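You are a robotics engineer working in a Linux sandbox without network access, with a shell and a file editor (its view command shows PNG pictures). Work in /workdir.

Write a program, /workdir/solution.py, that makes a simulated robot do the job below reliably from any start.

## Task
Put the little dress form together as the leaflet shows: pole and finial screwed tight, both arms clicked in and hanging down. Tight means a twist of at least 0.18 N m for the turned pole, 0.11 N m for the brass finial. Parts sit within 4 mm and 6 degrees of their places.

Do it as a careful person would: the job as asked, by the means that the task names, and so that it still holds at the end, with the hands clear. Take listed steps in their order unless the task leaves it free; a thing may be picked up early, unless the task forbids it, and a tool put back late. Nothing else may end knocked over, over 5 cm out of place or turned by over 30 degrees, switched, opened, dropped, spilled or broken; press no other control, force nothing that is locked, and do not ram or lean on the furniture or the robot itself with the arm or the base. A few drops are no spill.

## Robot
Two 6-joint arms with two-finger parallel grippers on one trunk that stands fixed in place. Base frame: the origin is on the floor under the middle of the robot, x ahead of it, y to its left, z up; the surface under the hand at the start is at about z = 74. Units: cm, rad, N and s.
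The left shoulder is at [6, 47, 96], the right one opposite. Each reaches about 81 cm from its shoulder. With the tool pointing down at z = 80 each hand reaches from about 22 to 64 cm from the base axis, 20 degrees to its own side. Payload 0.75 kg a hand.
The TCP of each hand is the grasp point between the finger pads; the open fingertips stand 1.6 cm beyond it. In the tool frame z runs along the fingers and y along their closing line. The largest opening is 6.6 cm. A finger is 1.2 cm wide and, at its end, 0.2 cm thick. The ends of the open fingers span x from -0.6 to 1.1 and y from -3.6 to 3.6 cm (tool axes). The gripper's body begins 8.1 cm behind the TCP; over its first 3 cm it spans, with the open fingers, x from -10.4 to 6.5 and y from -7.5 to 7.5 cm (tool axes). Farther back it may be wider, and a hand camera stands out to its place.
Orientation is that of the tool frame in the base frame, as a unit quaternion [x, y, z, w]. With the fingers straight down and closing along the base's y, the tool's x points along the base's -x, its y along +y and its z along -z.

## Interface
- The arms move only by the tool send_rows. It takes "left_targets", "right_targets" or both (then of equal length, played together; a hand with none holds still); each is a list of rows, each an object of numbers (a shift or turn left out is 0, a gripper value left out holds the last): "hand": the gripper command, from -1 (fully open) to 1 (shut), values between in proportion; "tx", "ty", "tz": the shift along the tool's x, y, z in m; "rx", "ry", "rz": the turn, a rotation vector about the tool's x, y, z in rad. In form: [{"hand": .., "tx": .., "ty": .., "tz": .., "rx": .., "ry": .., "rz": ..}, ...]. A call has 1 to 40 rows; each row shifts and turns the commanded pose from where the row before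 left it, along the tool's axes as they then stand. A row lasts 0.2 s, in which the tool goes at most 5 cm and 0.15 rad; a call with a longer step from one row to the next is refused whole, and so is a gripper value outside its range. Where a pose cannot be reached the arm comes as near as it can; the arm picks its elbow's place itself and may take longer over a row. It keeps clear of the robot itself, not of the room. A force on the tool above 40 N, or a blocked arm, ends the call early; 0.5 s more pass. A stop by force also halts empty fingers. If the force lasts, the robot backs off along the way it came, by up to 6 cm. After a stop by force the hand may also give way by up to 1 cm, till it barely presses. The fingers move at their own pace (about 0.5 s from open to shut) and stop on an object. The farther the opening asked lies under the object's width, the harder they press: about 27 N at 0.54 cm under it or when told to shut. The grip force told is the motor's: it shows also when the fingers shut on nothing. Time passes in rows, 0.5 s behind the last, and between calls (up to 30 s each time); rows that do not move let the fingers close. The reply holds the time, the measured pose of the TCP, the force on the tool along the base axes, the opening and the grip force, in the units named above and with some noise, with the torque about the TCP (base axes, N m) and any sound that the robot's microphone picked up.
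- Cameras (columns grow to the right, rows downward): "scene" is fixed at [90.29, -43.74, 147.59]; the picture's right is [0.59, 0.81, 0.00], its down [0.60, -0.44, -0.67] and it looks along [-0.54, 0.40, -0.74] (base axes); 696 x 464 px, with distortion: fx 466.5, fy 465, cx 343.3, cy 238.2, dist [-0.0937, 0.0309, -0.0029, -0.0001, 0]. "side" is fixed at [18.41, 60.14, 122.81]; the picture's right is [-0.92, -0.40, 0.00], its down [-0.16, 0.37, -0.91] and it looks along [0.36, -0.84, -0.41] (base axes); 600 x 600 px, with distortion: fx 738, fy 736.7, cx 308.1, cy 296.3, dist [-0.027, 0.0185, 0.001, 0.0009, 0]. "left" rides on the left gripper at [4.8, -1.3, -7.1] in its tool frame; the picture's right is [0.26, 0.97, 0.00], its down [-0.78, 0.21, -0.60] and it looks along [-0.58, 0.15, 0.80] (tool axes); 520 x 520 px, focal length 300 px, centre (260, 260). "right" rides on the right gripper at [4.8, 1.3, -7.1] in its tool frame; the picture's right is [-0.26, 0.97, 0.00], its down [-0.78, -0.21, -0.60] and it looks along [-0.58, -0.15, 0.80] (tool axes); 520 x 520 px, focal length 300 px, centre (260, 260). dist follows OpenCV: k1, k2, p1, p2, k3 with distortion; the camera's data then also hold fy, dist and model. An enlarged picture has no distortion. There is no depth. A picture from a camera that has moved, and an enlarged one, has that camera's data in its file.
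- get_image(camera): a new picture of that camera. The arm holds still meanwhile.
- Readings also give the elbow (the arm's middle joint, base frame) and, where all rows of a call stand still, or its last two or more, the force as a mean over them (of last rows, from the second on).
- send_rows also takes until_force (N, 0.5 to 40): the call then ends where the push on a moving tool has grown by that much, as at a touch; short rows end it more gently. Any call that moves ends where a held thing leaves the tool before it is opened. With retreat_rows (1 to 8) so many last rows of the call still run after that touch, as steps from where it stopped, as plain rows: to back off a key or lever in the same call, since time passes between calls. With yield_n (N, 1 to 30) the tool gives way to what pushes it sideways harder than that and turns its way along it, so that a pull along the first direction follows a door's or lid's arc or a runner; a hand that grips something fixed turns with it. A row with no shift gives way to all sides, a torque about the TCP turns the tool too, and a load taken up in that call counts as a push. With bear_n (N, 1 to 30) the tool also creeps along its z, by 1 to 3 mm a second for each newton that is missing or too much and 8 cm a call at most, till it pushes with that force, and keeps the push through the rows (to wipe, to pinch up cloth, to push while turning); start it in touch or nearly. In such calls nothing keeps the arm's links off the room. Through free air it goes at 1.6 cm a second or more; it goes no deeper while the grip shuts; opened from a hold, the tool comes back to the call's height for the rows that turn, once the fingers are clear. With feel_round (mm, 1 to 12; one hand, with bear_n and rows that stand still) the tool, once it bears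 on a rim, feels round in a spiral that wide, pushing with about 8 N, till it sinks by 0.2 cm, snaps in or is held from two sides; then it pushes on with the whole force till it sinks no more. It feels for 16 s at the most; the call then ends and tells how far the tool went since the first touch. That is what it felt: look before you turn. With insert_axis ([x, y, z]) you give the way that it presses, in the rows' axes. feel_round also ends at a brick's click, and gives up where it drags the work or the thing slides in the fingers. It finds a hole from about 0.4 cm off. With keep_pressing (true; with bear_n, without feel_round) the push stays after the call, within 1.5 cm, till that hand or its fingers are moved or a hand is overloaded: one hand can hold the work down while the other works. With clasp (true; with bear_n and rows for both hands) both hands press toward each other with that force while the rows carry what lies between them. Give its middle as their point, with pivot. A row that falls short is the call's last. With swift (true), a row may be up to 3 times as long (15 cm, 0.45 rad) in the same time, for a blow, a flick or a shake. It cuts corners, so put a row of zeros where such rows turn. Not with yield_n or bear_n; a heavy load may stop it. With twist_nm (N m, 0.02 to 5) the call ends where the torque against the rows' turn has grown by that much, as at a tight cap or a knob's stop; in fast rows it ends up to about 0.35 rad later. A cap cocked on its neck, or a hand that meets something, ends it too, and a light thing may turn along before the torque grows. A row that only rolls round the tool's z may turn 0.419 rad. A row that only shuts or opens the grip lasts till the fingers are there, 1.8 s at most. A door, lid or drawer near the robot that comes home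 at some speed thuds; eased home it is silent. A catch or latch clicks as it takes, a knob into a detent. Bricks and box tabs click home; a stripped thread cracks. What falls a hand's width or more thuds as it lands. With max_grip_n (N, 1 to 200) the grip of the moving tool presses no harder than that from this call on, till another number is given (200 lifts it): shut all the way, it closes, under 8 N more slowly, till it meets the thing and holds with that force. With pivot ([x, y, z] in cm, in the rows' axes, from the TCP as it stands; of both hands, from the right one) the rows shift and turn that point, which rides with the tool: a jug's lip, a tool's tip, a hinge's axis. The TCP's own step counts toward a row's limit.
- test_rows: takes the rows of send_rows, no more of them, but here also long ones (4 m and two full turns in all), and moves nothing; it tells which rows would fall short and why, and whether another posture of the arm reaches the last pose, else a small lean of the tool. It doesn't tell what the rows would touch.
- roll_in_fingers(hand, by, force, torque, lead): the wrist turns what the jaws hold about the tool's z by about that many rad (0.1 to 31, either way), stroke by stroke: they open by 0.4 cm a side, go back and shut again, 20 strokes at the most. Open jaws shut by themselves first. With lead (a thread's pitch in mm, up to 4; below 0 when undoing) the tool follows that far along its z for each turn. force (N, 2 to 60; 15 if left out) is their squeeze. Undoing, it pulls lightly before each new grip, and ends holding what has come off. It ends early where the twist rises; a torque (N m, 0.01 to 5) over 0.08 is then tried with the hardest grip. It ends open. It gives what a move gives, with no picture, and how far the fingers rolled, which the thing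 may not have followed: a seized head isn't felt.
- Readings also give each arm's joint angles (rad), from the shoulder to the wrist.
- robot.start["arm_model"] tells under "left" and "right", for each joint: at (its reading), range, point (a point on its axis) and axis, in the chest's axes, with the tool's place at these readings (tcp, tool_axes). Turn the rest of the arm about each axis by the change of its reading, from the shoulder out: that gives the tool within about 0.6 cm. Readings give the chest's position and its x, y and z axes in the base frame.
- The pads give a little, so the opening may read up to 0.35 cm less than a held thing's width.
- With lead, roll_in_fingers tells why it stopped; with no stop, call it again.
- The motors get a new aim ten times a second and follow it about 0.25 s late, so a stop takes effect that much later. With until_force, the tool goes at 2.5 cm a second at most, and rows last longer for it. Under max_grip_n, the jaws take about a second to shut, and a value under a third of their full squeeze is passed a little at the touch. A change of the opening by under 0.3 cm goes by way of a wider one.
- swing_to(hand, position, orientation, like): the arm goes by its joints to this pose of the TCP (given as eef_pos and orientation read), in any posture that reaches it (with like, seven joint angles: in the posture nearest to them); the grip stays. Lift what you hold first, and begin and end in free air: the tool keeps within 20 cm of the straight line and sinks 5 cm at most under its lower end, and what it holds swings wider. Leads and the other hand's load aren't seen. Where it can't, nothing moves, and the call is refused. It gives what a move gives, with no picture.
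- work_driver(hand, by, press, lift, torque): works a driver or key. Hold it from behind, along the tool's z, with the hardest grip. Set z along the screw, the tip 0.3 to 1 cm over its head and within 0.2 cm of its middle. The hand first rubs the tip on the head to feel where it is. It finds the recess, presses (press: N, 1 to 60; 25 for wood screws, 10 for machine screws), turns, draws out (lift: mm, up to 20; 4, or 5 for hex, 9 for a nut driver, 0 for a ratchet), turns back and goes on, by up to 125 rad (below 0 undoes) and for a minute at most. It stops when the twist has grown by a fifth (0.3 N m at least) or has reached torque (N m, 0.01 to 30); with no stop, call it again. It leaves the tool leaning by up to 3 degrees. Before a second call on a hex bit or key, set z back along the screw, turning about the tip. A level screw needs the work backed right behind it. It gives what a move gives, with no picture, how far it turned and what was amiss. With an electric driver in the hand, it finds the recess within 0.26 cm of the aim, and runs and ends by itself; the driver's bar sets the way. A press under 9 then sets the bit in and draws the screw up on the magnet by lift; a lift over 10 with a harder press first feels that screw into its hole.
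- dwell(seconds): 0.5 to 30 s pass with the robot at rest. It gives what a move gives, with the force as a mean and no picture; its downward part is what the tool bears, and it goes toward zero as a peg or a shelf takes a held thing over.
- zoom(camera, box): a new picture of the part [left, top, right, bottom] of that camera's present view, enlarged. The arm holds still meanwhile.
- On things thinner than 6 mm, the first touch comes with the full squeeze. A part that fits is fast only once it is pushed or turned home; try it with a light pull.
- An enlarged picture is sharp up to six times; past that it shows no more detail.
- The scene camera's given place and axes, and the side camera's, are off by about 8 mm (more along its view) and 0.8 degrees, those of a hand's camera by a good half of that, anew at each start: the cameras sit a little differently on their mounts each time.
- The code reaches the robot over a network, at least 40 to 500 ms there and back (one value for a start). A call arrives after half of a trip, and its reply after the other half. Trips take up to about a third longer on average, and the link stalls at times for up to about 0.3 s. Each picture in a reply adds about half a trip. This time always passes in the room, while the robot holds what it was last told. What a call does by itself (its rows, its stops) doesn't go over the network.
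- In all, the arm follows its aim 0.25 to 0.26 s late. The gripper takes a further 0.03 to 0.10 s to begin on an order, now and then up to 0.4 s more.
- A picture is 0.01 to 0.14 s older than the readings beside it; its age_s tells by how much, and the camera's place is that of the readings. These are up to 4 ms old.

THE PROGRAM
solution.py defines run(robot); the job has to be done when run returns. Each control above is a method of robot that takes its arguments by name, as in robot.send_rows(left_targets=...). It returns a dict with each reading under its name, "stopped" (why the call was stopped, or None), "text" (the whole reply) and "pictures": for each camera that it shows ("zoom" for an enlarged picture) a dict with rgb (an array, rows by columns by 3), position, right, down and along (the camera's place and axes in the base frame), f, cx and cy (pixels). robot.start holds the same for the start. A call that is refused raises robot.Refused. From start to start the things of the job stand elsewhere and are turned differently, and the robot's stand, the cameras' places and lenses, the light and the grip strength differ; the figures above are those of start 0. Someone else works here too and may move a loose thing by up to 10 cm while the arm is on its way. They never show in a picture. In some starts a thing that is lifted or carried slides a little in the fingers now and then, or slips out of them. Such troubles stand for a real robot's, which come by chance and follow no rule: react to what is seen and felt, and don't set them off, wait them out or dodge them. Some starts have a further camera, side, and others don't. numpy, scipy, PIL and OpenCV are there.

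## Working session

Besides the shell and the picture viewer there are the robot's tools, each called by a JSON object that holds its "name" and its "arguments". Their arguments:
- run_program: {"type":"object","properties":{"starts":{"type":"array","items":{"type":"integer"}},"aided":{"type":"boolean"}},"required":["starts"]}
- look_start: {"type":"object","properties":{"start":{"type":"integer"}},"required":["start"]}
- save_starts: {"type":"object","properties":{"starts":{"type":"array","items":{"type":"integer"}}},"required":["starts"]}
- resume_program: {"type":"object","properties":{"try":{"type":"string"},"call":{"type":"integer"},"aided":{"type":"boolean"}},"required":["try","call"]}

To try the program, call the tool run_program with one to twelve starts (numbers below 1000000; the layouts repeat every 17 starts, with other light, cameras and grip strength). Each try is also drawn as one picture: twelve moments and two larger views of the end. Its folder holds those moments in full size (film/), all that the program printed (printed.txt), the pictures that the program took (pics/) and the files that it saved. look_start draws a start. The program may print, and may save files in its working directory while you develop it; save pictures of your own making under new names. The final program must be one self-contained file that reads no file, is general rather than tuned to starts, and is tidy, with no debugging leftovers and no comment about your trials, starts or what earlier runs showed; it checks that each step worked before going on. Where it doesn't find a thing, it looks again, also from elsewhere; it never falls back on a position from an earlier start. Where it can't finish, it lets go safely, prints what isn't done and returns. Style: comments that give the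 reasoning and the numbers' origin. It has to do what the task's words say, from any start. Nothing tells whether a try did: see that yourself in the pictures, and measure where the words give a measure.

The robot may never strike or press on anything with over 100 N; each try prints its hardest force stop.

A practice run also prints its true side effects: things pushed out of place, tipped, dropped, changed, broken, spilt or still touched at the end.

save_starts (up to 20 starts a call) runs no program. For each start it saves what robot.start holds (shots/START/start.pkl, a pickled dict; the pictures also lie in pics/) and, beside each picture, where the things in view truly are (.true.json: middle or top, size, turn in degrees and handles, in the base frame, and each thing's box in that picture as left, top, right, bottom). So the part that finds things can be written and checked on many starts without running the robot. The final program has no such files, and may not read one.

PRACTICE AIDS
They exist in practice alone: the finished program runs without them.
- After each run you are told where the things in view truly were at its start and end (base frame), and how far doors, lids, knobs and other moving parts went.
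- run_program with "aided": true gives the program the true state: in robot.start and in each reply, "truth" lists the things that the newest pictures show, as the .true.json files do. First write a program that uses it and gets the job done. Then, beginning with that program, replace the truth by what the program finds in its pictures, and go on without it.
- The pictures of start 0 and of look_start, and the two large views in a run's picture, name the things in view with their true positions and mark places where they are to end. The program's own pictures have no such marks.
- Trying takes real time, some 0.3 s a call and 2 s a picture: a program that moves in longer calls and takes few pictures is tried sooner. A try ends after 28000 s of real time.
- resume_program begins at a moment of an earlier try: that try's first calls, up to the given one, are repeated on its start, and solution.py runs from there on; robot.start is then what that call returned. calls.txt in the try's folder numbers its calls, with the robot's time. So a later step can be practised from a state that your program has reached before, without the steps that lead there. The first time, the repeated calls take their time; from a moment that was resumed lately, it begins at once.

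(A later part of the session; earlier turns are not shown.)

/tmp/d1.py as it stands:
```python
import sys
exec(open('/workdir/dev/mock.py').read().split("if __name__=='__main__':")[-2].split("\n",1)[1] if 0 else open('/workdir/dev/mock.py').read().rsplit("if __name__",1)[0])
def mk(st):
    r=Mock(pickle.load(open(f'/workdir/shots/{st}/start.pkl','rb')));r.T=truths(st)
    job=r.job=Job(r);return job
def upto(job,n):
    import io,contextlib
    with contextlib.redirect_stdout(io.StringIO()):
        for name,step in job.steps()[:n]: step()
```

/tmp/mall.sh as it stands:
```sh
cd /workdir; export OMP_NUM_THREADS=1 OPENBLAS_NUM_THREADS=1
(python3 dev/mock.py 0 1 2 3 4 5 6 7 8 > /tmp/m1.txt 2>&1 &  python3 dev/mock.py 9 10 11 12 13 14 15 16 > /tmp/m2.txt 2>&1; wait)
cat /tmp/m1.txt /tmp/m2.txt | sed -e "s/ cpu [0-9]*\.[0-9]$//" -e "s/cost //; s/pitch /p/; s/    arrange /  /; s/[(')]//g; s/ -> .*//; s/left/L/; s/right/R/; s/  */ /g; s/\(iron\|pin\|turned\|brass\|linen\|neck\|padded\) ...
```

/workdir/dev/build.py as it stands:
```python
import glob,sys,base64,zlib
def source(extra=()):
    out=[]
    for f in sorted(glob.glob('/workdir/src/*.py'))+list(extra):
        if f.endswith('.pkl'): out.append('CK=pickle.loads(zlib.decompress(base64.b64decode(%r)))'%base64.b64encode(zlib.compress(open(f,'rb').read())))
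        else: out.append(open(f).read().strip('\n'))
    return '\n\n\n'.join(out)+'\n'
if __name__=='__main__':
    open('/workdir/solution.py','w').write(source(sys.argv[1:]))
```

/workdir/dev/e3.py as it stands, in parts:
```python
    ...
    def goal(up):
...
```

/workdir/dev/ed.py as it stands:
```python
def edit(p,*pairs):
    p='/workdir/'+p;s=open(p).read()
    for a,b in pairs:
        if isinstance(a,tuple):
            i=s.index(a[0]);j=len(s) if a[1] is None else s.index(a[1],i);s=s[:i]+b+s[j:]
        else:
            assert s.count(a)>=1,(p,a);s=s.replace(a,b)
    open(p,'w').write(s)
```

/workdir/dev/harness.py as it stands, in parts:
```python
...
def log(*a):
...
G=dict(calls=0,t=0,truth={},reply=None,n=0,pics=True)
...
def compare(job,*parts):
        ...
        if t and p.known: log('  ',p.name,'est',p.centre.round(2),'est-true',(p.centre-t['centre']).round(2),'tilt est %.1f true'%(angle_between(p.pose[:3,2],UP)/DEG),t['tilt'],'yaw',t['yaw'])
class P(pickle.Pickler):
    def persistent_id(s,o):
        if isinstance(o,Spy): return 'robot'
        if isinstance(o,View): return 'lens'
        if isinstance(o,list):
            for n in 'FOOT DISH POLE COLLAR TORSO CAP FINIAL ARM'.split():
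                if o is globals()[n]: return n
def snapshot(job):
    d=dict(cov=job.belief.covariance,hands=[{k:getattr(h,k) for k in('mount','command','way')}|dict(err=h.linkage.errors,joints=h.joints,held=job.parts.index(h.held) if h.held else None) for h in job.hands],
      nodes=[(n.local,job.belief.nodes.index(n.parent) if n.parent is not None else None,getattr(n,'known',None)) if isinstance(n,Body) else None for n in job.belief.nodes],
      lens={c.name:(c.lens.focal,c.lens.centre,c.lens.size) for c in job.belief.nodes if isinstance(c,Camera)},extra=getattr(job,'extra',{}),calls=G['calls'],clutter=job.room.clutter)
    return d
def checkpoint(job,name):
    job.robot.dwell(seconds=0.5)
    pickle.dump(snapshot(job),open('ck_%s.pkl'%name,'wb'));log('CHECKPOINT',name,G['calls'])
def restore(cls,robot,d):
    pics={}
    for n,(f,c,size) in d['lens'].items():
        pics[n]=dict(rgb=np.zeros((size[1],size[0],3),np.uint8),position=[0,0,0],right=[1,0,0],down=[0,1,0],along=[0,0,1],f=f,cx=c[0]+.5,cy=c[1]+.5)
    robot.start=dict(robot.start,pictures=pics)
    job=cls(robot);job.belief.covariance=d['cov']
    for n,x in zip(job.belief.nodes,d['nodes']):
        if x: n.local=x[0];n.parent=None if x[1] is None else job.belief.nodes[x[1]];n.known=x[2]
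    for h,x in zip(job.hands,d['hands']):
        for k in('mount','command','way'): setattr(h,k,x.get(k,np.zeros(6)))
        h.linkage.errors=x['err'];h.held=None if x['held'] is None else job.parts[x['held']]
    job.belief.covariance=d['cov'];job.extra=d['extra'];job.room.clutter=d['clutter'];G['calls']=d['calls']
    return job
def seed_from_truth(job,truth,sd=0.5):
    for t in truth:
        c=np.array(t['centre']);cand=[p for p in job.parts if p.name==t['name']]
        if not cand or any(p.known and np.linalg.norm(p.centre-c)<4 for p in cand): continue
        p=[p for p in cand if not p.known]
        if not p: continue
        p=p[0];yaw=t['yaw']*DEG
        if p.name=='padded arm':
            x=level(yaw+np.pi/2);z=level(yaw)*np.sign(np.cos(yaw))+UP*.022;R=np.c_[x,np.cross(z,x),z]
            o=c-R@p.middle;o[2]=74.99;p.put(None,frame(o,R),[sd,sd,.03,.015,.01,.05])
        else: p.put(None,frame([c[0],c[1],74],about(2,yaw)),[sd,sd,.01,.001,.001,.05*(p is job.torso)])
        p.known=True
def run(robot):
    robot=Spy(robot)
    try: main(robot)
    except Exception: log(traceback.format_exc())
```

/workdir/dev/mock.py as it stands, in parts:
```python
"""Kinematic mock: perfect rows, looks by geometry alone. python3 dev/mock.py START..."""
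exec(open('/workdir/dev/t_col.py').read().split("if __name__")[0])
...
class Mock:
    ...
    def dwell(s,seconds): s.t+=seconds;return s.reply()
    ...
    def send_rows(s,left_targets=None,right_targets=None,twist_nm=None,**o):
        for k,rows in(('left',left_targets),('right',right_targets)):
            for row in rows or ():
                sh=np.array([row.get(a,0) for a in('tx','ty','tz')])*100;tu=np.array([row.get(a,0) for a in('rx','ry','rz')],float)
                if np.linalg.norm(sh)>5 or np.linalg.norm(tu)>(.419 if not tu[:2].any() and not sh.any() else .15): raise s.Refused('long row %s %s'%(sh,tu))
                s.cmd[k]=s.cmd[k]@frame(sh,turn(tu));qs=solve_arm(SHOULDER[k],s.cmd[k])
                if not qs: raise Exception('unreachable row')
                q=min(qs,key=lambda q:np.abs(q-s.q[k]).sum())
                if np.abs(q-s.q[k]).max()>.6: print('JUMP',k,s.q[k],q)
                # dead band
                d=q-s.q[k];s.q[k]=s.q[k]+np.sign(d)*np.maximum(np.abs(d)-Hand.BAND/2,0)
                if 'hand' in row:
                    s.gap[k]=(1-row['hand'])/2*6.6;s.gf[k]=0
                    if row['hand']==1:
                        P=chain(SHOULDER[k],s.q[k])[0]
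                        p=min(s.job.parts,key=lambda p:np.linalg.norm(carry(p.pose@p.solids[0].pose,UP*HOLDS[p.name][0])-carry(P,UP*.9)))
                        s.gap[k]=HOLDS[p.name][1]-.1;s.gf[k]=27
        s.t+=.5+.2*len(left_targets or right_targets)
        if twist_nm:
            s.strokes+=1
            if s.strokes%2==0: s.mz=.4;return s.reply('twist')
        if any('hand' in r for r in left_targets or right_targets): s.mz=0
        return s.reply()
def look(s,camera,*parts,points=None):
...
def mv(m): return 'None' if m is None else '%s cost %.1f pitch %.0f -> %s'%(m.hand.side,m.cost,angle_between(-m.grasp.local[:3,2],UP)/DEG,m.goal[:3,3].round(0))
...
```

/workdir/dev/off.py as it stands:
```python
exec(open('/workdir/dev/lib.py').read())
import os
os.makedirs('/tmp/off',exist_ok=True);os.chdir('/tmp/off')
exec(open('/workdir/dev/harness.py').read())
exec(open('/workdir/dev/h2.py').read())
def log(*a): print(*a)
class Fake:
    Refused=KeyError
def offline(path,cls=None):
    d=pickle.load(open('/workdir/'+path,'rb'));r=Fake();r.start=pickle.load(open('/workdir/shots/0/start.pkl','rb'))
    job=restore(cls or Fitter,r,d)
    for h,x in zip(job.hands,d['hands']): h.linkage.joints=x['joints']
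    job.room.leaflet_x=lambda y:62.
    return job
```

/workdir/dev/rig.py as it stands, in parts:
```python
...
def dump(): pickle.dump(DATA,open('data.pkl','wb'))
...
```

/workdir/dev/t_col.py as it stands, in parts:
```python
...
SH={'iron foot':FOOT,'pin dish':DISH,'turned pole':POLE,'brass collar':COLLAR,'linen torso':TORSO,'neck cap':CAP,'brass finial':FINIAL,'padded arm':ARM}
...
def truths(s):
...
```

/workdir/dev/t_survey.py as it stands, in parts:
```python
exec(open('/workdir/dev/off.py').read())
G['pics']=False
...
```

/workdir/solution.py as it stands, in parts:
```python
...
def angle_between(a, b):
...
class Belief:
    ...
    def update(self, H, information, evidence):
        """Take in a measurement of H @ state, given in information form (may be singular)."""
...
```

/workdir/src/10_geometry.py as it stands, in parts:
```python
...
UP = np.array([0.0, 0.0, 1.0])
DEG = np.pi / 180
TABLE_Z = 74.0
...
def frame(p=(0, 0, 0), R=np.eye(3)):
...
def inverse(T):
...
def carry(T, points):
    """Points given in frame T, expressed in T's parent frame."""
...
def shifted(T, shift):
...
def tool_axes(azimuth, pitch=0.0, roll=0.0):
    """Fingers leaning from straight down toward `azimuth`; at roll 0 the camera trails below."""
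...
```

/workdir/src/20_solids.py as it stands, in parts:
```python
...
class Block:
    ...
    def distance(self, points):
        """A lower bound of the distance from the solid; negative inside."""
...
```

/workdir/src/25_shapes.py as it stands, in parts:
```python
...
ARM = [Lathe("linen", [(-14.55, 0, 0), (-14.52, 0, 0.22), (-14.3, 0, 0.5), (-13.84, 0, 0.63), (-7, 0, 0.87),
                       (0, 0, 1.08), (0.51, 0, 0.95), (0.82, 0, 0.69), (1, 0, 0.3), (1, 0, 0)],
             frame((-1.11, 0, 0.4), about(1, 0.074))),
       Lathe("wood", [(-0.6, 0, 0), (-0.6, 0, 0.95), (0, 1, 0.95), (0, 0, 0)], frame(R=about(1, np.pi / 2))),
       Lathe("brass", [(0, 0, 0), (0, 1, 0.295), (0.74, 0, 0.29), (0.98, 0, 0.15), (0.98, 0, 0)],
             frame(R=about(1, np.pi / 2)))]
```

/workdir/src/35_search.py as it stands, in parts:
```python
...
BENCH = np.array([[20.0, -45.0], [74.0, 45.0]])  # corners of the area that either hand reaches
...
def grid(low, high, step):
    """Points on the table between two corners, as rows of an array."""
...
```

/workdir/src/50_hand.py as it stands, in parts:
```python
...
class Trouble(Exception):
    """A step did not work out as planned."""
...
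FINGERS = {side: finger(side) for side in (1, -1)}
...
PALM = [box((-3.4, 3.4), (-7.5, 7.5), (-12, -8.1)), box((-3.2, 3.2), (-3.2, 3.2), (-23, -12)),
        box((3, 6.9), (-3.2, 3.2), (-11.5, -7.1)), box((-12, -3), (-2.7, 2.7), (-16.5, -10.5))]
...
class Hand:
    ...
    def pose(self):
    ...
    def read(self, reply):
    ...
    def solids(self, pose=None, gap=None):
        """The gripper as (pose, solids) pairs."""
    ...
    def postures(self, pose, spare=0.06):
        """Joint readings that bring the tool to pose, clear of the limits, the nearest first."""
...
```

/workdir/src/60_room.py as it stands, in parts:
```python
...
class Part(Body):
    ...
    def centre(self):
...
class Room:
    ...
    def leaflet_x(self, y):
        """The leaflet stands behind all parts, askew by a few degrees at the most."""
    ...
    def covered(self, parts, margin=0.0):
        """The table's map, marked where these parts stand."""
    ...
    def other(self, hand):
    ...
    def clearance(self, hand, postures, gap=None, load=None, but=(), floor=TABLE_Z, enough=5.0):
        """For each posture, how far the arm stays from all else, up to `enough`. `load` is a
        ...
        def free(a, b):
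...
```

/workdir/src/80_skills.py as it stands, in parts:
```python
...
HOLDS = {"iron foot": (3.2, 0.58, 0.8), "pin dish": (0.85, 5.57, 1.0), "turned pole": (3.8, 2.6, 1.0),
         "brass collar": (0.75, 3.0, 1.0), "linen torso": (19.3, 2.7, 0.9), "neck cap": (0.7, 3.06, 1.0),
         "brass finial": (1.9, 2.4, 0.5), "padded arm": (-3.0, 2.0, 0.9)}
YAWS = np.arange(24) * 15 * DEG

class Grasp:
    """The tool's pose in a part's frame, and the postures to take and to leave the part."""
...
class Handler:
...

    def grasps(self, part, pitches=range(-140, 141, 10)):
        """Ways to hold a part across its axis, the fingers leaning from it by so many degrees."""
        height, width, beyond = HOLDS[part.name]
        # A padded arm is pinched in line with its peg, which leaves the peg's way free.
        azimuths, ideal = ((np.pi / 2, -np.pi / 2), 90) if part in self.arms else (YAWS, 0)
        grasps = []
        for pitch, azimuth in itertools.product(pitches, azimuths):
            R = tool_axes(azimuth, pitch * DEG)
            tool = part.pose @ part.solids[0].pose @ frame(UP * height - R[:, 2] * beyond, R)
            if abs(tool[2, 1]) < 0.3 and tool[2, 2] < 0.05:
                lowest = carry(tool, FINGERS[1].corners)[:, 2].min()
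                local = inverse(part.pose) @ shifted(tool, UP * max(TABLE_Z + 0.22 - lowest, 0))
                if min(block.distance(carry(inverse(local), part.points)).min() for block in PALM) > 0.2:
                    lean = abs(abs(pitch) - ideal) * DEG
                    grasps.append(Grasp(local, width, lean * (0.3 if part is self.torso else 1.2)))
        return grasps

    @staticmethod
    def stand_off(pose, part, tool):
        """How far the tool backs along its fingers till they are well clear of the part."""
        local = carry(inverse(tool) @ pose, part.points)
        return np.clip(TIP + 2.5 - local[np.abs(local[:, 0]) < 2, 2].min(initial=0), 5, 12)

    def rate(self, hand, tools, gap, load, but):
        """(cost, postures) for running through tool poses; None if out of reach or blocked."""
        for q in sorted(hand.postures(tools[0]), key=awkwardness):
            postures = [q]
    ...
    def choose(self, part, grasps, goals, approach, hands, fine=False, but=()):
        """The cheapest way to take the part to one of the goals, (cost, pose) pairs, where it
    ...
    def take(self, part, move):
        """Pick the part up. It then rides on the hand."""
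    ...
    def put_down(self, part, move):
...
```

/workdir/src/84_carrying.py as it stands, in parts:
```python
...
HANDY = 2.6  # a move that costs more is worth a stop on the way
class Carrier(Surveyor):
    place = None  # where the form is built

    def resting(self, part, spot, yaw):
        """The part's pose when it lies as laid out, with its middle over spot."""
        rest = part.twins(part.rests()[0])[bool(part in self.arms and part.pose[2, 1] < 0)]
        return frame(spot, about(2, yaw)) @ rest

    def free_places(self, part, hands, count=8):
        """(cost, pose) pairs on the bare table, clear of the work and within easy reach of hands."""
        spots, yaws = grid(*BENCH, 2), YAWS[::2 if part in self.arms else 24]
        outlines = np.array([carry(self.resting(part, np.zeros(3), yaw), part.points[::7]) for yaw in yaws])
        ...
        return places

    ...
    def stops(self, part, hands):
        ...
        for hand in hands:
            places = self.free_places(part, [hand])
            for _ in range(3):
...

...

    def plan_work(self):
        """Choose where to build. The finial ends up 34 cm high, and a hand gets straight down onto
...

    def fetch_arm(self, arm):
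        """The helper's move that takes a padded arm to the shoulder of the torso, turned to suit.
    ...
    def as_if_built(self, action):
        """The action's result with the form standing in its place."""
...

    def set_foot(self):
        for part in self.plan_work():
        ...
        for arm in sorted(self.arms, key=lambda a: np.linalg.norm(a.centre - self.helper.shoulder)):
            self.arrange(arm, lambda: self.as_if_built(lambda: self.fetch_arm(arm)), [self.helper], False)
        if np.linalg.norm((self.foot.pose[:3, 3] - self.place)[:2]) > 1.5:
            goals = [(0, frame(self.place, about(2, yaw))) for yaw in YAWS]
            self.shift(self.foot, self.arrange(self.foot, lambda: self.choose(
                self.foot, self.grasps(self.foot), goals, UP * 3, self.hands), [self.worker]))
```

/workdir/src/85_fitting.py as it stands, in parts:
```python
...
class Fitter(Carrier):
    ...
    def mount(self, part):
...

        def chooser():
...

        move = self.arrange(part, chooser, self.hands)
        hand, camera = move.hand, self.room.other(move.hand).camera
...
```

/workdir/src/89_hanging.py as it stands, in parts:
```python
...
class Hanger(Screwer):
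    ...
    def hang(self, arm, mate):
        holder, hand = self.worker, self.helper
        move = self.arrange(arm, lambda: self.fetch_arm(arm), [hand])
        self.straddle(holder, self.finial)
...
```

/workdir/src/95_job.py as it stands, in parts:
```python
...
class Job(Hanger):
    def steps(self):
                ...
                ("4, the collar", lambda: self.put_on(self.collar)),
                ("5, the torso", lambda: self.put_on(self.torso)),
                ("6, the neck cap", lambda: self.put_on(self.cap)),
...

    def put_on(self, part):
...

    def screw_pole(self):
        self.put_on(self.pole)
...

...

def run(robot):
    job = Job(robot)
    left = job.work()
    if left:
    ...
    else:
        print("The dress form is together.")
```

```bash
cd /workdir && export OMP_NUM_THREADS=1 OPENBLAS_NUM_THREADS=1; python3 - <<'E'
exec(open('dev/ed.py').read())
edit('src/84_carrying.py',(("    def free_places(","    def plan_work("),'''    def fitter_of(self, part):
        return self.helper if part in self.arms else self.worker

    def free_places(self, part, carrier, count=8):
        """(cost, pose) pairs on the bare table, clear of the work, within the carrier's reach and
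        as near as may be to where the part's fitter works best, 44 cm from its shoulder."""
        spots, yaws = grid(*BENCH, 2), YAWS[::2 if part in self.arms else 24]
        outlines = np.array([carry(self.resting(part, np.zeros(3), yaw), part.points[::7]) for yaw in yaws])
        outlines = spots[:, None, None] + outlines
        space = self.room.space(outlines, [part]).min(2)
        near, far = (np.linalg.norm((spots - h.shoulder)[:, :2], axis=1)[:, None] for h in (self.fitter_of(part), carrier))
        cost = 0.05 * np.abs(near - 44) + 0.1 * np.maximum(far - 56, 0) + 3 / (space + 0.01)
        # The gripper's bracket sweeps 12.5 cm round the pole, at the height of the torso's chest.
        from_work = np.linalg.norm((outlines - self.place)[..., :2], axis=3).min(2)
        cost[np.minimum(space, from_work - (11 if part is self.torso else 6.5)) < 2] = np.inf
        places, taken = [], []
        for i in np.argsort(cost.min(1)):
            if cost[i].min() < np.inf and len(taken) < count and all(np.linalg.norm(spots[i] - t) > 4 for t in taken):
                taken.append(spots[i])
                turns = zip(cost[i], yaws) if part in self.arms else ((cost[i, 0], yaw) for yaw in YAWS)
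                places += [(c, self.resting(part, spots[i], yaw)) for c, yaw in turns if c < np.inf]
        return places

    def shift(self, part, move):
        self.take(part, move)
        self.sight.look(move.hand.camera, part)
        self.put_down(part, move)

    def stops(self, part):
        """Each hand's cheapest moves that set the part down on a free place."""
        grasps = self.grasps(part)
        for hand in self.hands:
            places = self.free_places(part, hand)
            for _ in range(3):
                move = self.choose(part, grasps, places, UP * 3, [hand])
                if move is None:
                    break
                yield move
                places = [(cost, pose) for cost, pose in places
                          if np.linalg.norm(carry(pose, part.middle) - carry(move.goal, part.middle)) > 3]

    def set_aside(self, part):
        move = min(self.stops(part), key=lambda move: move.cost, default=None)
        if move is None:
            raise Trouble(f"there is no place for the {part.name}")
        self.shift(part, move)

    def arrange(self, part, chooser, needed=True):
        """The move that chooser finds, after a stop on the way where that makes it much easier."""
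        direct = chooser()
        if direct is not None and direct.cost < HANDY:
            return direct
        best, least, here = None, np.inf if direct is None else direct.cost - 0.5, part.local
        for stop in self.stops(part):
            part.local = stop.goal
            onward = chooser()
            part.local = here
            if onward is not None and onward.cost + 0.3 * max(stop.cost - HANDY, 0) < least:
                best, least = stop, onward.cost + 0.3 * max(stop.cost - HANDY, 0)
        if best is not None:
            self.shift(part, best)
            direct = chooser()
        if direct is None and needed:
            raise Trouble(f"no hand can bring the {part.name} to its place")
        return direct

'''),("self.fetch_arm(arm)), [self.helper], False)","self.fetch_arm(arm)), False)"),("self.hands), [self.worker]))","self.hands)))"),
("    place = None  # where the form is built\n\n",""))
edit('src/85_fitting.py',("self.arrange(part, chooser, self.hands)","self.arrange(part, chooser)"))
edit('src/89_hanging.py',("self.fetch_arm(arm), [hand])","self.fetch_arm(arm))"))
edit('src/95_job.py',("self.free_places(part, [hand])","self.free_places(part, hand)"))
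E
bash /tmp/mall.sh | sed 's/; end t/ | t/; s/calls.*pics//'
```

```text
S 0;  L, [35., 14., 74.], []; arm R 0.8 p90; arm R 0.8 p90; foot R 1.0 p30; shift foot R 1.0 p30; dish L 1.0 p20; pole L 0.6 p20; collar R 2.0 p40; torso R 1.4 p70; cap L 0.8 p10; finial L 0.8 p10; arm R 0.8 p90; arm R 0.8 p90 | t 752  101 cpu 11;
S 1;  L, [35., 14., 74.], []; arm R 0.8 p90; arm R 0.8 p90; foot L 0.0 p0; shift foot L 0.0 p0; dish L 0.5 p10; pole L 0.2 p10; collar R 2.3 p40; torso L 0.5 p50; shift cap R 2.2 p30; cap L 0.8 p10; shift finial R 1.2 p0; finial L 0.8 p10; arm R 0.8 p90; arm R 0.8 p90 | t 791  109 cpu 31;
S 2;  L, [36., 15., 74.], []; arm R 0.8 p90; arm R 0.8 p90; foot L 0.0 p0; shift foot L 0.0 p0; dish L 0.3 p0; pole L 1.2 p40; collar L 0.6 p0; torso L 0.3 p40; shift cap R 1.3 p20; cap L 0.9 p10; shift finial R 1.2 p10; finial L 0.9 p10; arm R 0.8 p90; arm R 0.8 p90 | t 819  112 cpu 43;
S 3;  L, [35., 14., 74.], []; arm R 0.8 p90; arm R 0.8 p90; foot L 0.0 p0; shift foot L 0.0 p0; dish L 0.3 p0; pole R 1.0 p40; collar L 0.7 p10; torso L 0.3 p40; cap L 1.5 p30; shift finial R 1.2 p10; finial L 0.8 p10; arm R 0.8 p90; arm R 0.8 p90 | t 792  104 cpu 19;
S 4;  L, [37., 16., 74.], []; arm R 0.8 p90; arm R 0.8 p90; foot R 1.4 p40; shift foot R 1.4 p40; dish L 0.3 p0; pole L 1.2 p40; collar L 0.5 p0; torso L 0.2 p40; cap L 1.5 p30; shift finial R 1.1 p10; finial L 0.8 p10; arm R 0.8 p90; arm R 0.8 p90 | t 808  107 cpu 19;
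S 5;  L, [32., 13., 74.], [dish]; shift dish L 0.7 p0; arm R 1.1 p100; shift arm R 1.2 p110; arm R 0.6 p90; foot L 0.2 p10; shift foot L 0.2 p10; dish L 0.3 p0; pole L 0.0 p0; collar L 1.0 p10; torso L 0.1 p20; cap L 1.1 p20; finial L 1.3 p20; arm R 0.6 p90; arm R 1.1 p100 | t 828  111 cpu 20;
S 6;  L, [36., 15., 74.], [cap]; shift cap L 0.6 p0; arm R 0.9 p90; shift arm R 1.6 p110; arm R 0.6 p90; foot L 0.0 p0; shift foot L 0.0 p0; dish L 0.3 p0; pole L 0.6 p20; shift collar R 1.4 p0; collar L 0.6 p0; torso L 0.2 p20; cap L 1.0 p10; finial L 1.0 p20; arm R 0.6 p90; arm R 0.9 p90 | t 890  117 cpu 30;
S 7;  L, [39., 18., 74.], []; arm R 0.9 p90; arm R 0.8 p90; foot L 1.0 p30; shift foot L 1.0 p30; dish L 0.3 p0; pole L 0.2 p10; collar L 0.5 p0; torso L 1.0 p60; cap L 1.1 p20; shift finial R 2.2 p40; finial L 0.8 p10; arm R 0.9 p90; arm R 0.8 p90 | t 785  105 cpu 15;
S 8;  L, [32., 12., 74.], []; arm R 0.8 p90; arm R 0.8 p90; foot L 0.0 p0; shift foot L 0.0 p0; dish L 0.4 p0; pole R 0.7 p30; collar R 1.9 p40; torso L 1.0 p60; shift cap R 1.5 p20; cap L 1.0 p10; finial L 1.1 p10; arm R 0.8 p90; arm R 0.8 p90 | t 808  104 cpu 20;
S 9;  L, [38., 16., 74.], [cap]; shift cap L 0.6 p0; arm R 1.1 p100; arm, None; foot L 0.0 p0; shift foot L 0.0 p0; dish L 0.3 p0; pole L 1.2 p40; collar L 0.6 p0; torso L 0.1 p20; cap L 1.0 p10; finial L 1.3 p30; arm R 1.1 p100; TROUBLE 8, the second arm no hand can bring the arm to its place [add_arm, hang, g, arrange] | t 701  92 cpu 14;
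S 10;  L, [35., 14., 74.], [torso]; shift torso R 3.2 p50; arm R 0.8 p90; arm R 1.1 p100; foot L 0.0 p0; shift foot L 0.0 p0; dish L 0.4 p0; pole L 0.0 p0; collar L 0.8 p10; torso R 1.4 p70; cap L 1.0 p10; finial L 1.8 p40; arm R 0.8 p90; arm R 1.1 p100 | t 780  106 cpu 15;
S 11;  L, [35., 14., 74.], [cap]; shift cap L 0.8 p0; arm R 1.1 p100; arm, None; foot L 0.0 p0; shift foot L 0.0 p0; dish L 0.4 p0; pole L 0.0 p0; collar L 2.5 p40; torso L 0.1 p10; cap L 0.9 p10; finial L 1.4 p30; arm R 1.1 p100; TROUBLE 8, the second arm no hand can bring the arm to its place [add_arm, hang, g, arrange] | t 674  89 cpu 17;
S 12;  L, [33., 12., 74.], [collar]; shift collar L 0.6 p0; shift arm R 1.1 p110; arm R 0.6 p90; arm, None; foot L 0.0 p0; shift foot L 0.0 p0; dish L 0.4 p0; pole L 0.0 p0; collar L 0.5 p0; torso L 0.2 p20; cap L 1.1 p20; finial L 0.8 p10; arm R 0.6 p90; TROUBLE 8, the second arm no hand can bring the arm to its place [add_arm, hang, g, arrange] | t 680  95 cpu 17;
S 13;  L, [34., 13., 74.], [dish]; shift dish L 0.7 p0; arm R 0.8 p90; arm R 0.8 p90; foot L 0.3 p10; shift foot L 0.3 p10; dish L 0.3 p0; pole R 1.4 p30; collar L 0.5 p0; torso L 0.5 p50; shift cap R 1.7 p20; cap L 1.0 p10; finial L 1.3 p20; arm R 0.8 p90; arm R 0.8 p90 | t 821  110 cpu 27;
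S 14;  L, [37., 16., 74.], []; arm R 0.8 p90; arm R 1.1 p100; foot L 0.0 p0; shift foot L 0.0 p0; dish L 0.3 p0; pole L 0.6 p20; collar L 0.6 p0; torso L 0.2 p40; cap L 1.7 p20; shift finial R 1.6 p20; finial L 0.8 p10; arm R 0.8 p90; arm R 1.1 p100 | t 780  105 cpu 20;
S 15;  L, [35., 15., 74.], []; arm R 0.8 p90; shift arm R 1.5 p100; arm R 0.8 p90; foot R 1.0 p30; shift foot R 1.0 p30; dish L 1.0 p20; pole R 1.5 p40; collar L 0.6 p0; torso R 1.5 p70; cap L 0.8 p0; finial L 1.4 p30; arm R 0.8 p90; arm R 0.8 p90 | t 806  105 cpu 14;
S 16;  L, [35., 14., 74.], [finial]; shift finial L 0.6 p0; arm R 0.8 p90; arm R 1.1 p100; foot L 0.3 p10; shift foot L 0.3 p10; dish L 0.9 p20; pole L 1.2 p40; collar L 0.5 p0; torso L 0.3 p40; cap L 1.3 p20; finial L 0.8 p10; arm R 0.8 p90; arm R 1.1 p100 | t 811  107 cpu 15;
```

```bash
cd /workdir && export OMP_NUM_THREADS=1 OPENBLAS_NUM_THREADS=1; cat > /tmp/d2.py <<'E'
exec(open('/tmp/d1.py').read())
for st in (9,11,12):
    job=mk(st);upto(job,1);job.plan_work()
    a=max(job.arms,key=lambda a:a.centre[1]);print(a.centre,a.pose[:3,2],job.room.leaflet_x(0))
    for h in job.hands:
      for g in job.grasps(a,range(-160,161,10)):
        tool=a.pose@g.local;P=h.postures(tool)
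        if P:
            print('  ',h.side,'%.1f'%g.cost,tool[:3,2],'cam up' if tool[2,0]>0 else 'cam down',P[0].round(2),'clear %.1f'%job.room.clearance(h,P[:1],g.gap,[],[a,job.room.other(h)],TABLE_Z-1.5,2)[0],'palm %.1f'%(carry(tool, np.vstack([b.corners for b in PALM]))[:, 2].min() - TABLE_Z),job.rate(h,[tool,shifted(tool,UP*3),tool@frame((0,0,-5))],g.gap,[],[a]) is not None)
    print([mv(m) for m in job.stops(a)])
E
python3 /tmp/d2.py
```

```text
    plan_work ('left', array([38., 16., 74.]), ['neck cap']) cpu 0.0
[57.2  -3.6  74.85] [ 0.998 -0.07   0.022] 69.05029941147869
[]
    plan_work ('left', array([35., 14., 74.]), ['neck cap']) cpu 0.0
[48.8   4.5  74.85] [ 0.921 -0.391  0.022] 64.75004921350694
   left 1.3 [ 0.78  -0.401 -0.481] cam up [-0.86  0.94  1.53  2.37  0.49  0.52] clear -2.4 palm -3.9 False
   left 1.0 [ 0.694 -0.356 -0.626] cam up [-0.85  0.91  1.46  1.86  0.3   1.03] clear -0.8 palm -1.1 False
   left 0.8 [ 0.587 -0.301 -0.752] cam up [-0.83  0.91  1.35  0.87  0.3   2.03] clear -0.8 palm 1.8 False
   left 0.6 [ 0.462 -0.236 -0.855] cam up [-0.81  0.94  1.18  0.35  0.52  2.55] clear -0.8 palm 4.7 False
   left 0.4 [ 0.323 -0.165 -0.933] cam up [-0.79  1.03  0.94  0.16  0.82  2.74] clear -0.8 palm 7.4 False
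   left 0.4 [ 0.323 -0.165 -0.933] cam down [-0.79  1.03  0.94  0.16  0.82 -0.4 ] clear -0.8 palm 6.1 False
   left 0.6 [ 0.462 -0.236 -0.855] cam down [-0.81  0.94  1.18  0.35  0.52 -0.59] clear -0.8 palm 4.4 False
   left 0.8 [ 0.587 -0.301 -0.752] cam down [-0.83  0.91  1.35  0.87  0.3  -1.12] clear -0.8 palm 2.6 False
[]
    plan_work ('left', array([33., 12., 74.]), ['brass collar']) cpu 0.0
[54.2  -2.   74.85] [0.998 0.07  0.022] 66.343875345152
[]
```

```bash
cd /workdir && export OMP_NUM_THREADS=1 OPENBLAS_NUM_THREADS=1; cat > /tmp/d2.py <<'E'
exec(open('/tmp/d1.py').read())
job=mk(11);upto(job,1);job.plan_work()
a=max(job.arms,key=lambda a:a.centre[1]);h=job.left
g=job.grasps(a,[110])
for x in g:
    tool=a.pose@x.local;P=h.postures(tool);print(tool[:3,3])
    if P:
      for p in job.parts: print(p.name,p.centre,job.room.clearance(h,P[:1],x.gap,[],[o for o in job.parts if o is not p]+[job.right],TABLE_Z-1.5,2))
print([(t['name'],t['centre'],t['size']) for t in job.robot.robot.T if t['name'] not in SH])
E
python3 /tmp/d2.py
```

```text
    plan_work ('left', array([35., 14., 74.]), ['neck cap']) cpu 0.0
[52.148  3.59  75.948]
iron foot [37.205 26.302 76.   ] [1.735]
pin dish [59.295 25.51  74.629] [1.735]
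turned pole [50.195 12.687 80.3  ] [-0.771]
brass collar [31.5    1.7   74.688] [1.735]
linen torso [30.072 -6.809 84.95 ] [1.735]
neck cap [35.2   13.    74.501] [1.735]
brass finial [60.72   5.414 75.8  ] [1.735]
padded arm [50.9  -9.5  74.85] [1.735]
padded arm [48.8   4.5  74.85] [1.091]
[('full bobbin', [50.5, 40.0, 74.6], [2.0, 2.0, 1.2]), ('full bobbin', [50.5, 45.3, 74.6], [2.0, 2.0, 1.2]), ('full bobbin', [50.5, 34.7, 74.6], [2.0, 2.0, 1.2]), ('full bobbin', [50.5, 50.6, 74.6], [2.0, 2.0, 1.2]), ('cotton reel', [56.5, 40.0, 76.2], [2.6, 2.6, 4.4]), ('cotton reel', [56.5, 45.3, 76.2], [2.6, 2.6, 4.4]), ('cotton reel', [56.5, 34.7, 76.2], [2.6, 2.6, 4.4])]
```

```bash
cd /workdir && export OMP_NUM_THREADS=1 OPENBLAS_NUM_THREADS=1; python3 - <<'E'
exec(open('dev/ed.py').read())
edit('src/80_skills.py',(("    def grasps(self","    @staticmethod\n    def stand_off"),'''    def grasps(self, part, pitches=range(-140, 141, 10), hold=None):
        """Ways to hold a part across its axis, the fingers leaning from it by so many degrees."""
        height, width, beyond = hold or HOLDS[part.name]
        # A padded arm is pinched in line with its peg, which leaves the peg's way free.
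        azimuths, ideal = ((np.pi / 2, -np.pi / 2), 90) if part in self.arms else (YAWS, 0)
        grasps = []
        for pitch, azimuth in itertools.product(pitches, azimuths):
            R = tool_axes(azimuth, pitch * DEG)
            tool = part.pose @ part.solids[0].pose @ frame(UP * height - R[:, 2] * beyond, R)
            if abs(tool[2, 1]) < 0.3 and tool[2, 2] < 0.05:
                lowest = carry(tool, FINGERS[1].corners)[:, 2].min()
                local = inverse(part.pose) @ shifted(tool, UP * max(TABLE_Z + 0.22 - lowest, 0))
                if min(block.distance(carry(inverse(local), part.points)).min() for block in PALM) > 0.2:
                    lean = abs(abs(pitch) - ideal) * DEG
                    grasps.append(Grasp(local, width, lean * (0.3 if part is self.torso else 1.2)))
        return grasps

'''),("YAWS = np","ARM_HOLDS = [(-6, 1.8, 0.9), (-9, 1.6, 0.9)]  # for merely shifting one: at its balance point, or lower\nYAWS = np"))
edit('src/84_carrying.py',("        grasps = self.grasps(part)\n        for hand","        grasps = self.grasps(part)\n        if part in self.arms:\n            grasps = [grasp for hold in ARM_HOLDS for grasp in self.grasps(part, hold=hold)]\n        for hand"),
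(("    def arrange(self","    def plan_work("),'''    def best_stop(self, part, chooser, least):
        """The stop on the way, if any, after which the chooser's move costs less than `least`."""
        best, here = None, part.local
        for stop in self.stops(part):
            part.local = stop.goal
            onward = chooser()
            part.local = here
            if onward is not None and onward.cost + 0.3 * max(stop.cost - HANDY, 0) < least:
                best, least = stop, onward.cost + 0.3 * max(stop.cost - HANDY, 0)
        return best

    def arrange(self, part, chooser, needed=True):
        """The move that chooser finds, after a stop on the way where that makes it much easier.
        If there is none and it is needed, the neighbour that is to blame is set aside."""
        direct = chooser()
        if direct is None or direct.cost > HANDY:
            stop = self.best_stop(part, chooser, np.inf if direct is None else direct.cost - 0.5)
            if stop is not None:
                self.shift(part, stop)
                direct = chooser()
        if direct is not None or not needed:
            return direct
        neighbours = [p for p in self.parts if p.known and p.parent is None and p not in (part, self.foot)]
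        for other in sorted(neighbours, key=lambda p: np.linalg.norm(p.centre - part.centre) - p.size)[:3]:
            other.known = False
            to_blame = chooser() or self.best_stop(part, chooser, np.inf)
            other.known = True
            if to_blame:
                self.set_aside(other)
                direct = self.arrange(part, chooser, False)
                if direct is not None:
                    return direct
        raise Trouble(f"no hand can bring the {part.name} to its place")

'''),
(("    def set_foot(self)","        if np.linalg.norm((self.foot"),'''    def lay_arms_ready(self):
        """Once the torso is on, it is in the way of shifting the padded arms."""
        for arm in sorted(self.arms, key=lambda a: np.linalg.norm(a.centre - self.helper.shoulder)):
            self.arrange(arm, lambda: self.as_if_built(lambda: self.fetch_arm(arm)), False)

    def set_foot(self):
        for part in self.plan_work():
            self.set_aside(part)
        self.lay_arms_ready()
'''))
edit('src/95_job.py',('''("5, the torso", lambda: self.put_on(self.torso))''','''("5, the torso", self.put_torso_on)'''),
("    def screw_pole(self)","    def put_torso_on(self):\n        self.lay_arms_ready()\n        self.put_on(self.torso)\n\n    def screw_pole(self)"))
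edit('dev/mock.py',("s.gap[k]=HOLDS[p.name][1]-.1","s.gap[k]=HOLDS[p.name][1]-.1 if p.solids is not ARM else 1.7"),
("np.linalg.norm(carry(p.pose@p.solids[0].pose,UP*HOLDS[p.name][0])-carry(P,UP*.9)))","min(np.linalg.norm(carry(p.pose@p.solids[0].pose,UP*h[0])-carry(P,UP*.9)) for h in [HOLDS[p.name]]+ARM_HOLDS*(p.solids is ARM)))"))
E
sed -i 's/dev\/mock.py 0 1 2 3 4 5 6 7 8/dev\/mock.py ${A:-0 1 2 3 4 5 6 7 8}/; s/dev\/mock.py 9 10 11 12 13 14 15 16/dev\/mock.py ${B:-9 10 11 12 13 14 15 16}/' /tmp/mall.sh
A="5 6 9" B="11 12 15" bash /tmp/mall.sh | sed 's/; end t/ | t/; s/calls.*pics//'
```

```text
S 5;  L, [32., 13., 74.], [dish]; shift dish L 0.7 p0; arm R 1.1 p100; shift arm R 1.3 p100; arm R 0.8 p90; foot L 0.2 p10; shift foot L 0.2 p10; dish L 0.3 p0; pole L 0.0 p0; collar L 1.0 p10; arm R 0.8 p90; arm R 1.1 p100; torso L 0.1 p20; cap L 1.1 p20; finial L 1.3 p20; arm R 0.8 p90; arm R 1.1 p100 | t 837  111 cpu 21;
S 6;  L, [36., 15., 74.], [cap]; shift cap L 0.6 p0; arm R 0.9 p90; shift arm R 0.9 p90; arm R 0.8 p90; foot L 0.0 p0; shift foot L 0.0 p0; dish L 0.3 p0; pole L 0.6 p20; shift collar R 1.4 p0; collar L 0.6 p0; arm R 0.8 p90; arm R 0.9 p90; torso L 0.2 p20; cap L 1.0 p10; finial L 1.0 p20; arm R 0.8 p90; arm R 0.9 p90 | t 889  117 cpu 32;
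S 9;  L, [38., 16., 74.], [cap]; shift cap L 0.6 p0; arm R 1.1 p100; arm, None; foot L 0.0 p0; shift foot L 0.0 p0; dish L 0.3 p0; pole L 1.2 p40; collar L 0.6 p0; arm R 1.1 p100; arm, None; torso L 0.1 p20; cap L 1.0 p10; finial L 1.3 p30; arm R 1.1 p100; TROUBLE 8, the second arm no hand can bring the arm to its place [add_arm, hang, g, arrange] | t 701  92 cpu 15;
S 11;  L, [35., 14., 74.], [cap]; shift cap L 0.8 p0; arm R 1.1 p100; shift arm L 4.0 p120; arm R 0.6 p90; foot L 0.0 p0; shift foot L 0.0 p0; dish L 0.4 p0; pole L 0.0 p0; collar L 2.4 p40; arm R 0.6 p90; arm R 1.1 p100; torso L 0.1 p10; cap L 0.9 p10; finial L 1.4 p30; arm R 0.6 p90; arm R 1.1 p100 | t 802  111 cpu 19;
S 12;  L, [33., 12., 74.], [collar]; shift collar L 0.6 p0; shift arm R 0.7 p100; arm R 0.8 p90; arm, None; foot L 0.0 p0; shift foot L 0.0 p0; dish L 0.4 p0; pole L 0.0 p0; collar L 0.5 p0; arm R 0.8 p90; arm, None; torso L 0.2 p20; cap L 1.1 p20; finial L 0.8 p10; arm R 0.8 p90; shift arm R 1.4 p120; arm R 0.6 p90 | t 803  115 cpu 20;
S 15;  L, [35., 15., 74.], []; arm R 0.8 p90; shift arm R 1.2 p90; arm R 0.8 p90; foot R 1.0 p30; shift foot R 1.0 p30; dish L 1.0 p20; pole R 1.5 p40; collar L 0.6 p0; arm R 0.8 p90; arm R 0.8 p90; torso R 1.5 p70; cap L 0.8 p0; finial L 1.4 p30; arm R 0.8 p90; arm R 0.8 p90 | t 808  105 cpu 14;
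```

```bash
cd /workdir && export OMP_NUM_THREADS=1 OPENBLAS_NUM_THREADS=1; cat > /tmp/d2.py <<'E'
exec(open('/tmp/d1.py').read())
job=mk(9);upto(job,9)
a=[a for a in job.arms if a.parent is None][0];print(a.centre)
for h in job.hands:
  for hold in ARM_HOLDS+[(-11,1.5,.9)]:
    for g in job.grasps(a,hold=hold):
        tool=a.pose@g.local;P=h.postures(tool)
        if P:
            print('  ',h.side,hold[0],'%.1f'%g.cost,tool[:3,2],'cam up' if tool[2,0]>0 else 'cam down',P[0].round(2),'clear %.1f'%job.room.clearance(h,P[:1],g.gap,[],[a,job.room.other(h)],TABLE_Z-1.5,2)[0],'palm %.1f'%(carry(tool, np.vstack([b.corners for b in PALM]))[:, 2].min() - TABLE_Z),job.rate(h,[tool,shifted(tool,UP*3),tool@frame((0,0,-5))],g.gap,[],[a]) is not None)
print([mv(m) for m in job.stops(a)])
E
python3 /tmp/d2.py
```

```text
[57.2  -3.6  74.85]
   left -11 1.0 [ 0.773 -0.111 -0.626] cam up [-0.99  1.16  0.91  1.09  0.72  1.56] clear 0.4 palm -1.1 False
   left -11 1.0 [ 0.773 -0.111 -0.626] cam down [-0.99  1.16  0.91 -2.05 -0.72  1.56] clear 1.7 palm 0.8 False
   right -11 0.8 [ 0.653 -0.093 -0.752] cam up [ 0.95  1.15  0.82  2.34 -0.96  1.5 ] clear 1.7 palm 1.8 True
   right -11 0.8 [ 0.653 -0.093 -0.752] cam down [ 0.95  1.15  0.82 -0.8   0.96  1.5 ] clear 1.7 palm 2.6 True
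[]
```

```bash
cd /workdir && export OMP_NUM_THREADS=1 OPENBLAS_NUM_THREADS=1; python3 - <<'E'
exec(open('dev/ed.py').read())
edit('src/80_skills.py',("ARM_HOLDS = [(-6, 1.8, 0.9), (-9, 1.6, 0.9)]  # for merely shifting one: at its balance point, or lower\n",
"# To be shifted only, a padded arm is held at its balance point, or lower if that is out of reach.\nARM_HOLDS = [(-6, 1.8, 0.9), (-9, 1.6, 0.9), (-12, 1.4, 0.9)]\n"),
("grasps.append(Grasp(local, width, lean * (0.3 if part is self.torso else 1.2)))","cost = lean * (0.3 if part is self.torso else 1.2) + 0.2 * max(-6 - height, 0)\n                    grasps.append(Grasp(local, width, cost))"))
edit('dev/mock.py',("else 1.7","else 1.65"))
E
A="5 6 9" B="11 12 15" bash /tmp/mall.sh | sed 's/; end t/ | t/; s/calls.*pics//'; python3 - <<'E'
exec(open('/workdir/dev/t_col.py').read().split("if __name__")[0])
for s in (0,17,9,26): print(s,sorted((t['name'],t['centre'][:2]) for t in truths(s) if t['name'] in SH))
E
```

```text
S 5;  L, [32., 13., 74.], [dish]; shift dish L 0.7 p0; arm R 1.1 p100; shift arm R 1.3 p100; arm R 0.8 p90; foot L 0.2 p10; shift foot L 0.2 p10; dish L 0.3 p0; pole L 0.0 p0; collar L 1.0 p10; arm R 0.8 p90; arm R 1.1 p100; torso L 0.1 p20; cap L 1.1 p20; finial L 1.3 p20; arm R 0.8 p90; arm R 1.1 p100 | t 837  111 cpu 21;
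S 6;  L, [36., 15., 74.], [cap]; shift cap L 0.6 p0; arm R 0.9 p90; shift arm R 1.0 p100; arm R 0.8 p90; foot L 0.0 p0; shift foot L 0.0 p0; dish L 0.3 p0; pole L 0.6 p20; shift collar R 1.4 p0; collar L 0.6 p0; arm R 0.8 p90; arm R 0.9 p90; torso L 0.2 p20; cap L 1.0 p10; finial L 1.0 p20; arm R 0.8 p90; arm R 0.9 p90 | t 891  117 cpu 30;
S 9;  L, [38., 16., 74.], [cap]; shift cap L 0.6 p0; arm R 1.1 p100; arm, None; foot L 0.0 p0; shift foot L 0.0 p0; dish L 0.3 p0; pole L 1.2 p40; collar L 0.6 p0; arm R 1.1 p100; arm, None; torso L 0.1 p20; cap L 1.0 p10; finial L 1.3 p30; arm R 1.1 p100; shift arm R 2.7 p120; arm R 0.7 p90 | t 830  112 cpu 17;
S 11;  L, [35., 14., 74.], [cap]; shift cap L 0.8 p0; arm R 1.1 p100; shift arm L 3.6 p110; arm R 0.6 p90; foot L 0.0 p0; shift foot L 0.0 p0; dish L 0.4 p0; pole L 0.0 p0; collar L 2.4 p40; arm R 0.6 p90; arm R 1.1 p100; torso L 0.1 p10; cap L 0.9 p10; finial L 1.4 p30; arm R 0.6 p90; arm R 1.1 p100 | t 799  111 cpu 18;
S 12;  L, [33., 12., 74.], [collar]; shift collar L 0.6 p0; shift arm R 0.7 p100; arm R 0.8 p90; arm, None; foot L 0.0 p0; shift foot L 0.0 p0; dish L 0.4 p0; pole L 0.0 p0; collar L 0.5 p0; arm R 0.8 p90; arm, None; torso L 0.2 p20; cap L 1.1 p20; finial L 0.8 p10; arm R 0.8 p90; shift arm R 2.0 p120; arm R 0.6 p90 | t 803  115 cpu 20;
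S 15;  L, [35., 15., 74.], []; arm R 0.8 p90; shift arm R 1.5 p90; arm R 0.6 p90; foot R 1.0 p30; shift foot R 1.0 p30; dish L 1.0 p20; pole R 1.5 p40; collar L 0.6 p0; arm R 0.8 p90; arm R 0.6 p90; torso R 1.5 p70; cap L 0.8 p0; finial L 1.4 p30; arm R 0.8 p90; arm R 0.6 p90 | t 832  107 cpu 12;

0 [('brass collar', [56.3, -4.2]), ('brass finial', [30.3, -9.9]), ('iron foot', [42.3, -12.1]), ('linen torso', [33.9, -28.5]), ('neck cap', [31.9, -2.2]), ('padded arm', [49.1, -21.1]), ('padded arm', [51.2, -27.0]), ('pin dish', [54.9, 4.4]), ('turned pole', [47.8, -0.9])]
17 [('brass collar', [56.3, -4.2]), ('brass finial', [30.3, -9.9]), ('iron foot', [42.3, -12.1]), ('linen torso', [33.9, -28.5]), ('neck cap', [31.9, -2.2]), ('padded arm', [49.1, -21.1]), ('padded arm', [51.2, -27.0]), ('pin dish', [54.9, 4.4]), ('turned pole', [47.8, -0.9])]
9 [('brass collar', [47.3, 16.4]), ('brass finial', [65.4, 17.1]), ('iron foot', [48.5, 7.0]), ('linen torso', [38.1, -6.1]), ('neck cap', [36.8, 13.1]), ('padded arm', [53.0, -11.6]), ('padded arm', [57.2, -3.6]), ('pin dish', [52.7, 25.3]), ('turned pole', [63.6, 7.3])]
26 [('brass collar', [47.3, 16.4]), ('brass finial', [65.4, 17.0]), ('iron foot', [48.5, 7.0]), ('linen torso', [38.1, -6.1]), ('neck cap', [36.9, 13.1]), ('padded arm', [53.0, -11.6]), ('padded arm', [57.2, -3.6]), ('pin dish', [52.7, 25.3]), ('turned pole', [63.6, 7.3])]
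```

```bash
cd /workdir && python3 - <<'E'
exec(open('dev/ed.py').read())
edit('dev/harness.py',(("class P(pickle","def seed_from_truth"),'''def snapshot(job):
    ix=lambda x,l:None if x is None else l.index(x)
    return dict(cov=job.belief.covariance,hands=[{k:getattr(h,k) for k in('mount','command','way','shut','way_out')}|dict(err=h.linkage.errors,joints=h.joints,held=ix(h.held,job.parts)) for h in job.hands],
      nodes=[(n.local,ix(n.parent,job.belief.nodes),getattr(n,'known',None)) if isinstance(n,Body) else None for n in job.belief.nodes],
      lens={c.name:(c.lens.focal,c.lens.centre,c.lens.size) for c in job.belief.nodes if isinstance(c,Camera)},calls=G['calls'],step=G.get('step',0),
      room={k:getattr(job.room,k) for k in('clutter','bare','reaches')},worker=ix(getattr(job,'worker',None),job.hands),place=getattr(job,'place',None))
def checkpoint(job,name):
    job.robot.dwell(seconds=0.5)
    pickle.dump(snapshot(job),open('ck_%s.pkl'%name,'wb'));log('CHECKPOINT',name,G['calls'],'t',G['t'])
def restore(cls,robot,d):
    pics={}
    for n,(f,c,size) in d['lens'].items():
        pics[n]=dict(rgb=np.zeros((size[1],size[0],3),np.uint8),position=[0,0,0],right=[1,0,0],down=[0,1,0],along=[0,0,1],f=f,cx=c[0]+.5,cy=c[1]+.5)
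    robot.start=dict(robot.start,pictures=pics)
    job=cls(robot)
    for n,x in zip(job.belief.nodes,d['nodes']):
        if x: n.local=x[0];n.parent=None if x[1] is None else job.belief.nodes[x[1]];n.known=x[2]
    for h,x in zip(job.hands,d['hands']):
        for k in('mount','command','way','shut','way_out'): setattr(h,k,x[k])
        h.linkage.errors=x['err'];h.held=None if x['held'] is None else job.parts[x['held']]
    job.belief.covariance=d['cov'];vars(job.room).update(d['room']);G['calls']=d['calls']
    if d['worker'] is not None: job.worker,job.helper,job.place=job.hands[d['worker']],job.hands[1-d['worker']],d['place']
    return job
def mv(m): return 'None' if m is None else '%s cost %.1f pitch %.0f -> %s'%(m.hand.side,m.cost,angle_between(-m.grasp.local[:3,2],UP)/DEG if m.grasp else 0,m.goal[:3,3].round(0))
def loud(cls,name,fmt=None,cmp=False):
    f=getattr(cls,name)
    def g(s,*a,**k):
        nm=[x.name if isinstance(x,Part) else x.side if isinstance(x,Hand) else mv(x) if isinstance(x,Move) else '' for x in a];t=time.process_time()
        if not fmt: log('>>',name,*nm)
        r=f(s,*a,**k)
        if fmt: log('>>',name,*nm,fmt(s,r),'cpu %.1f'%(time.process_time()-t))
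        if cmp: compare(s,*[x for x in a if isinstance(x,Part)])
        return r
    setattr(cls,name,g)
loud(Carrier,'plan_work',lambda s,r:(s.worker.side,s.place,[p.name for p in r]))
loud(Carrier,'arrange',lambda s,r:mv(r))
loud(Sight,'aim',lambda s,r:r)
loud(Sight,'find',lambda s,r:r)
loud(Fitter,'standing_out',lambda s,r:'%.2f aside %.2f'%r)
for n in 'take put_down let_go insert confirm straddle steady present plug press recover free_hand look_round regrip'.split(): loud(Job,n,cmp=n in('put_down','confirm'))
_T=Trouble.__init__
def _ti(s,*a): _T(s,*a);G['where']=[f.name for f in traceback.extract_stack()[-9:-1] if f.name not in('g','<lambda>')]
Trouble.__init__=_ti
_print=print
def print(*a,**k):
    _print(*a,**k)
    if not k: log('PRINT',*a,G.get('where'))
def main(robot):
    job=restore(Job,robot,CK) if 'CK' in globals() else Job(robot);first=CK['step'] if 'CK' in globals() else 0
    def wrap(i,name,step):
        def f():
            if G.get('step')!=i:
                G['step']=i
                if i>first: checkpoint(job,i)
            if i>=G.get('stop',99): raise SystemExit
            log('== STEP',i,name,'t',G['t'],'real %.0f cpu %.0f'%(time.time()-T0,time.process_time()));step()
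            if i==0: compare(job);cv2.imwrite('map.png',(job.room.bare*120+job.room.covered(job.parts)*100).astype(np.uint8)[::-1,::-1]);log(job.room.reaches.T)
        return name,f
    steps=[wrap(i,*s) for i,s in enumerate(job.steps())][first:];job.steps=lambda:steps
    try: finish(job)
    except SystemExit: pass
    log('END t',G['t'],'real %.0f cpu %.0f'%(time.time()-T0,time.process_time()))
T0=time.time()
'''))
edit('src/95_job.py',("def run(robot):\n    job = Job(robot)\n","def finish(job):\n"),('''        print("The dress form is together.")\n''','''        print("The dress form is together.")\n\n\ndef run(robot):\n    finish(Job(robot))\n'''))
edit('dev/off.py',("exec(open('/workdir/dev/h2.py').read())\n",""),("def log(*a): print(*a)","def log(*a): _print(*a)\nprint=_print"),("cls or Fitter","cls or Job"),("    job.room.leaflet_x=lambda y:62.\n",""))
E
python3 dev/build.py dev/harness.py && python3 -c "
import os;os.chdir('/tmp');exec(open('/workdir/solution.py').read())"
```

```text
(no output)
```

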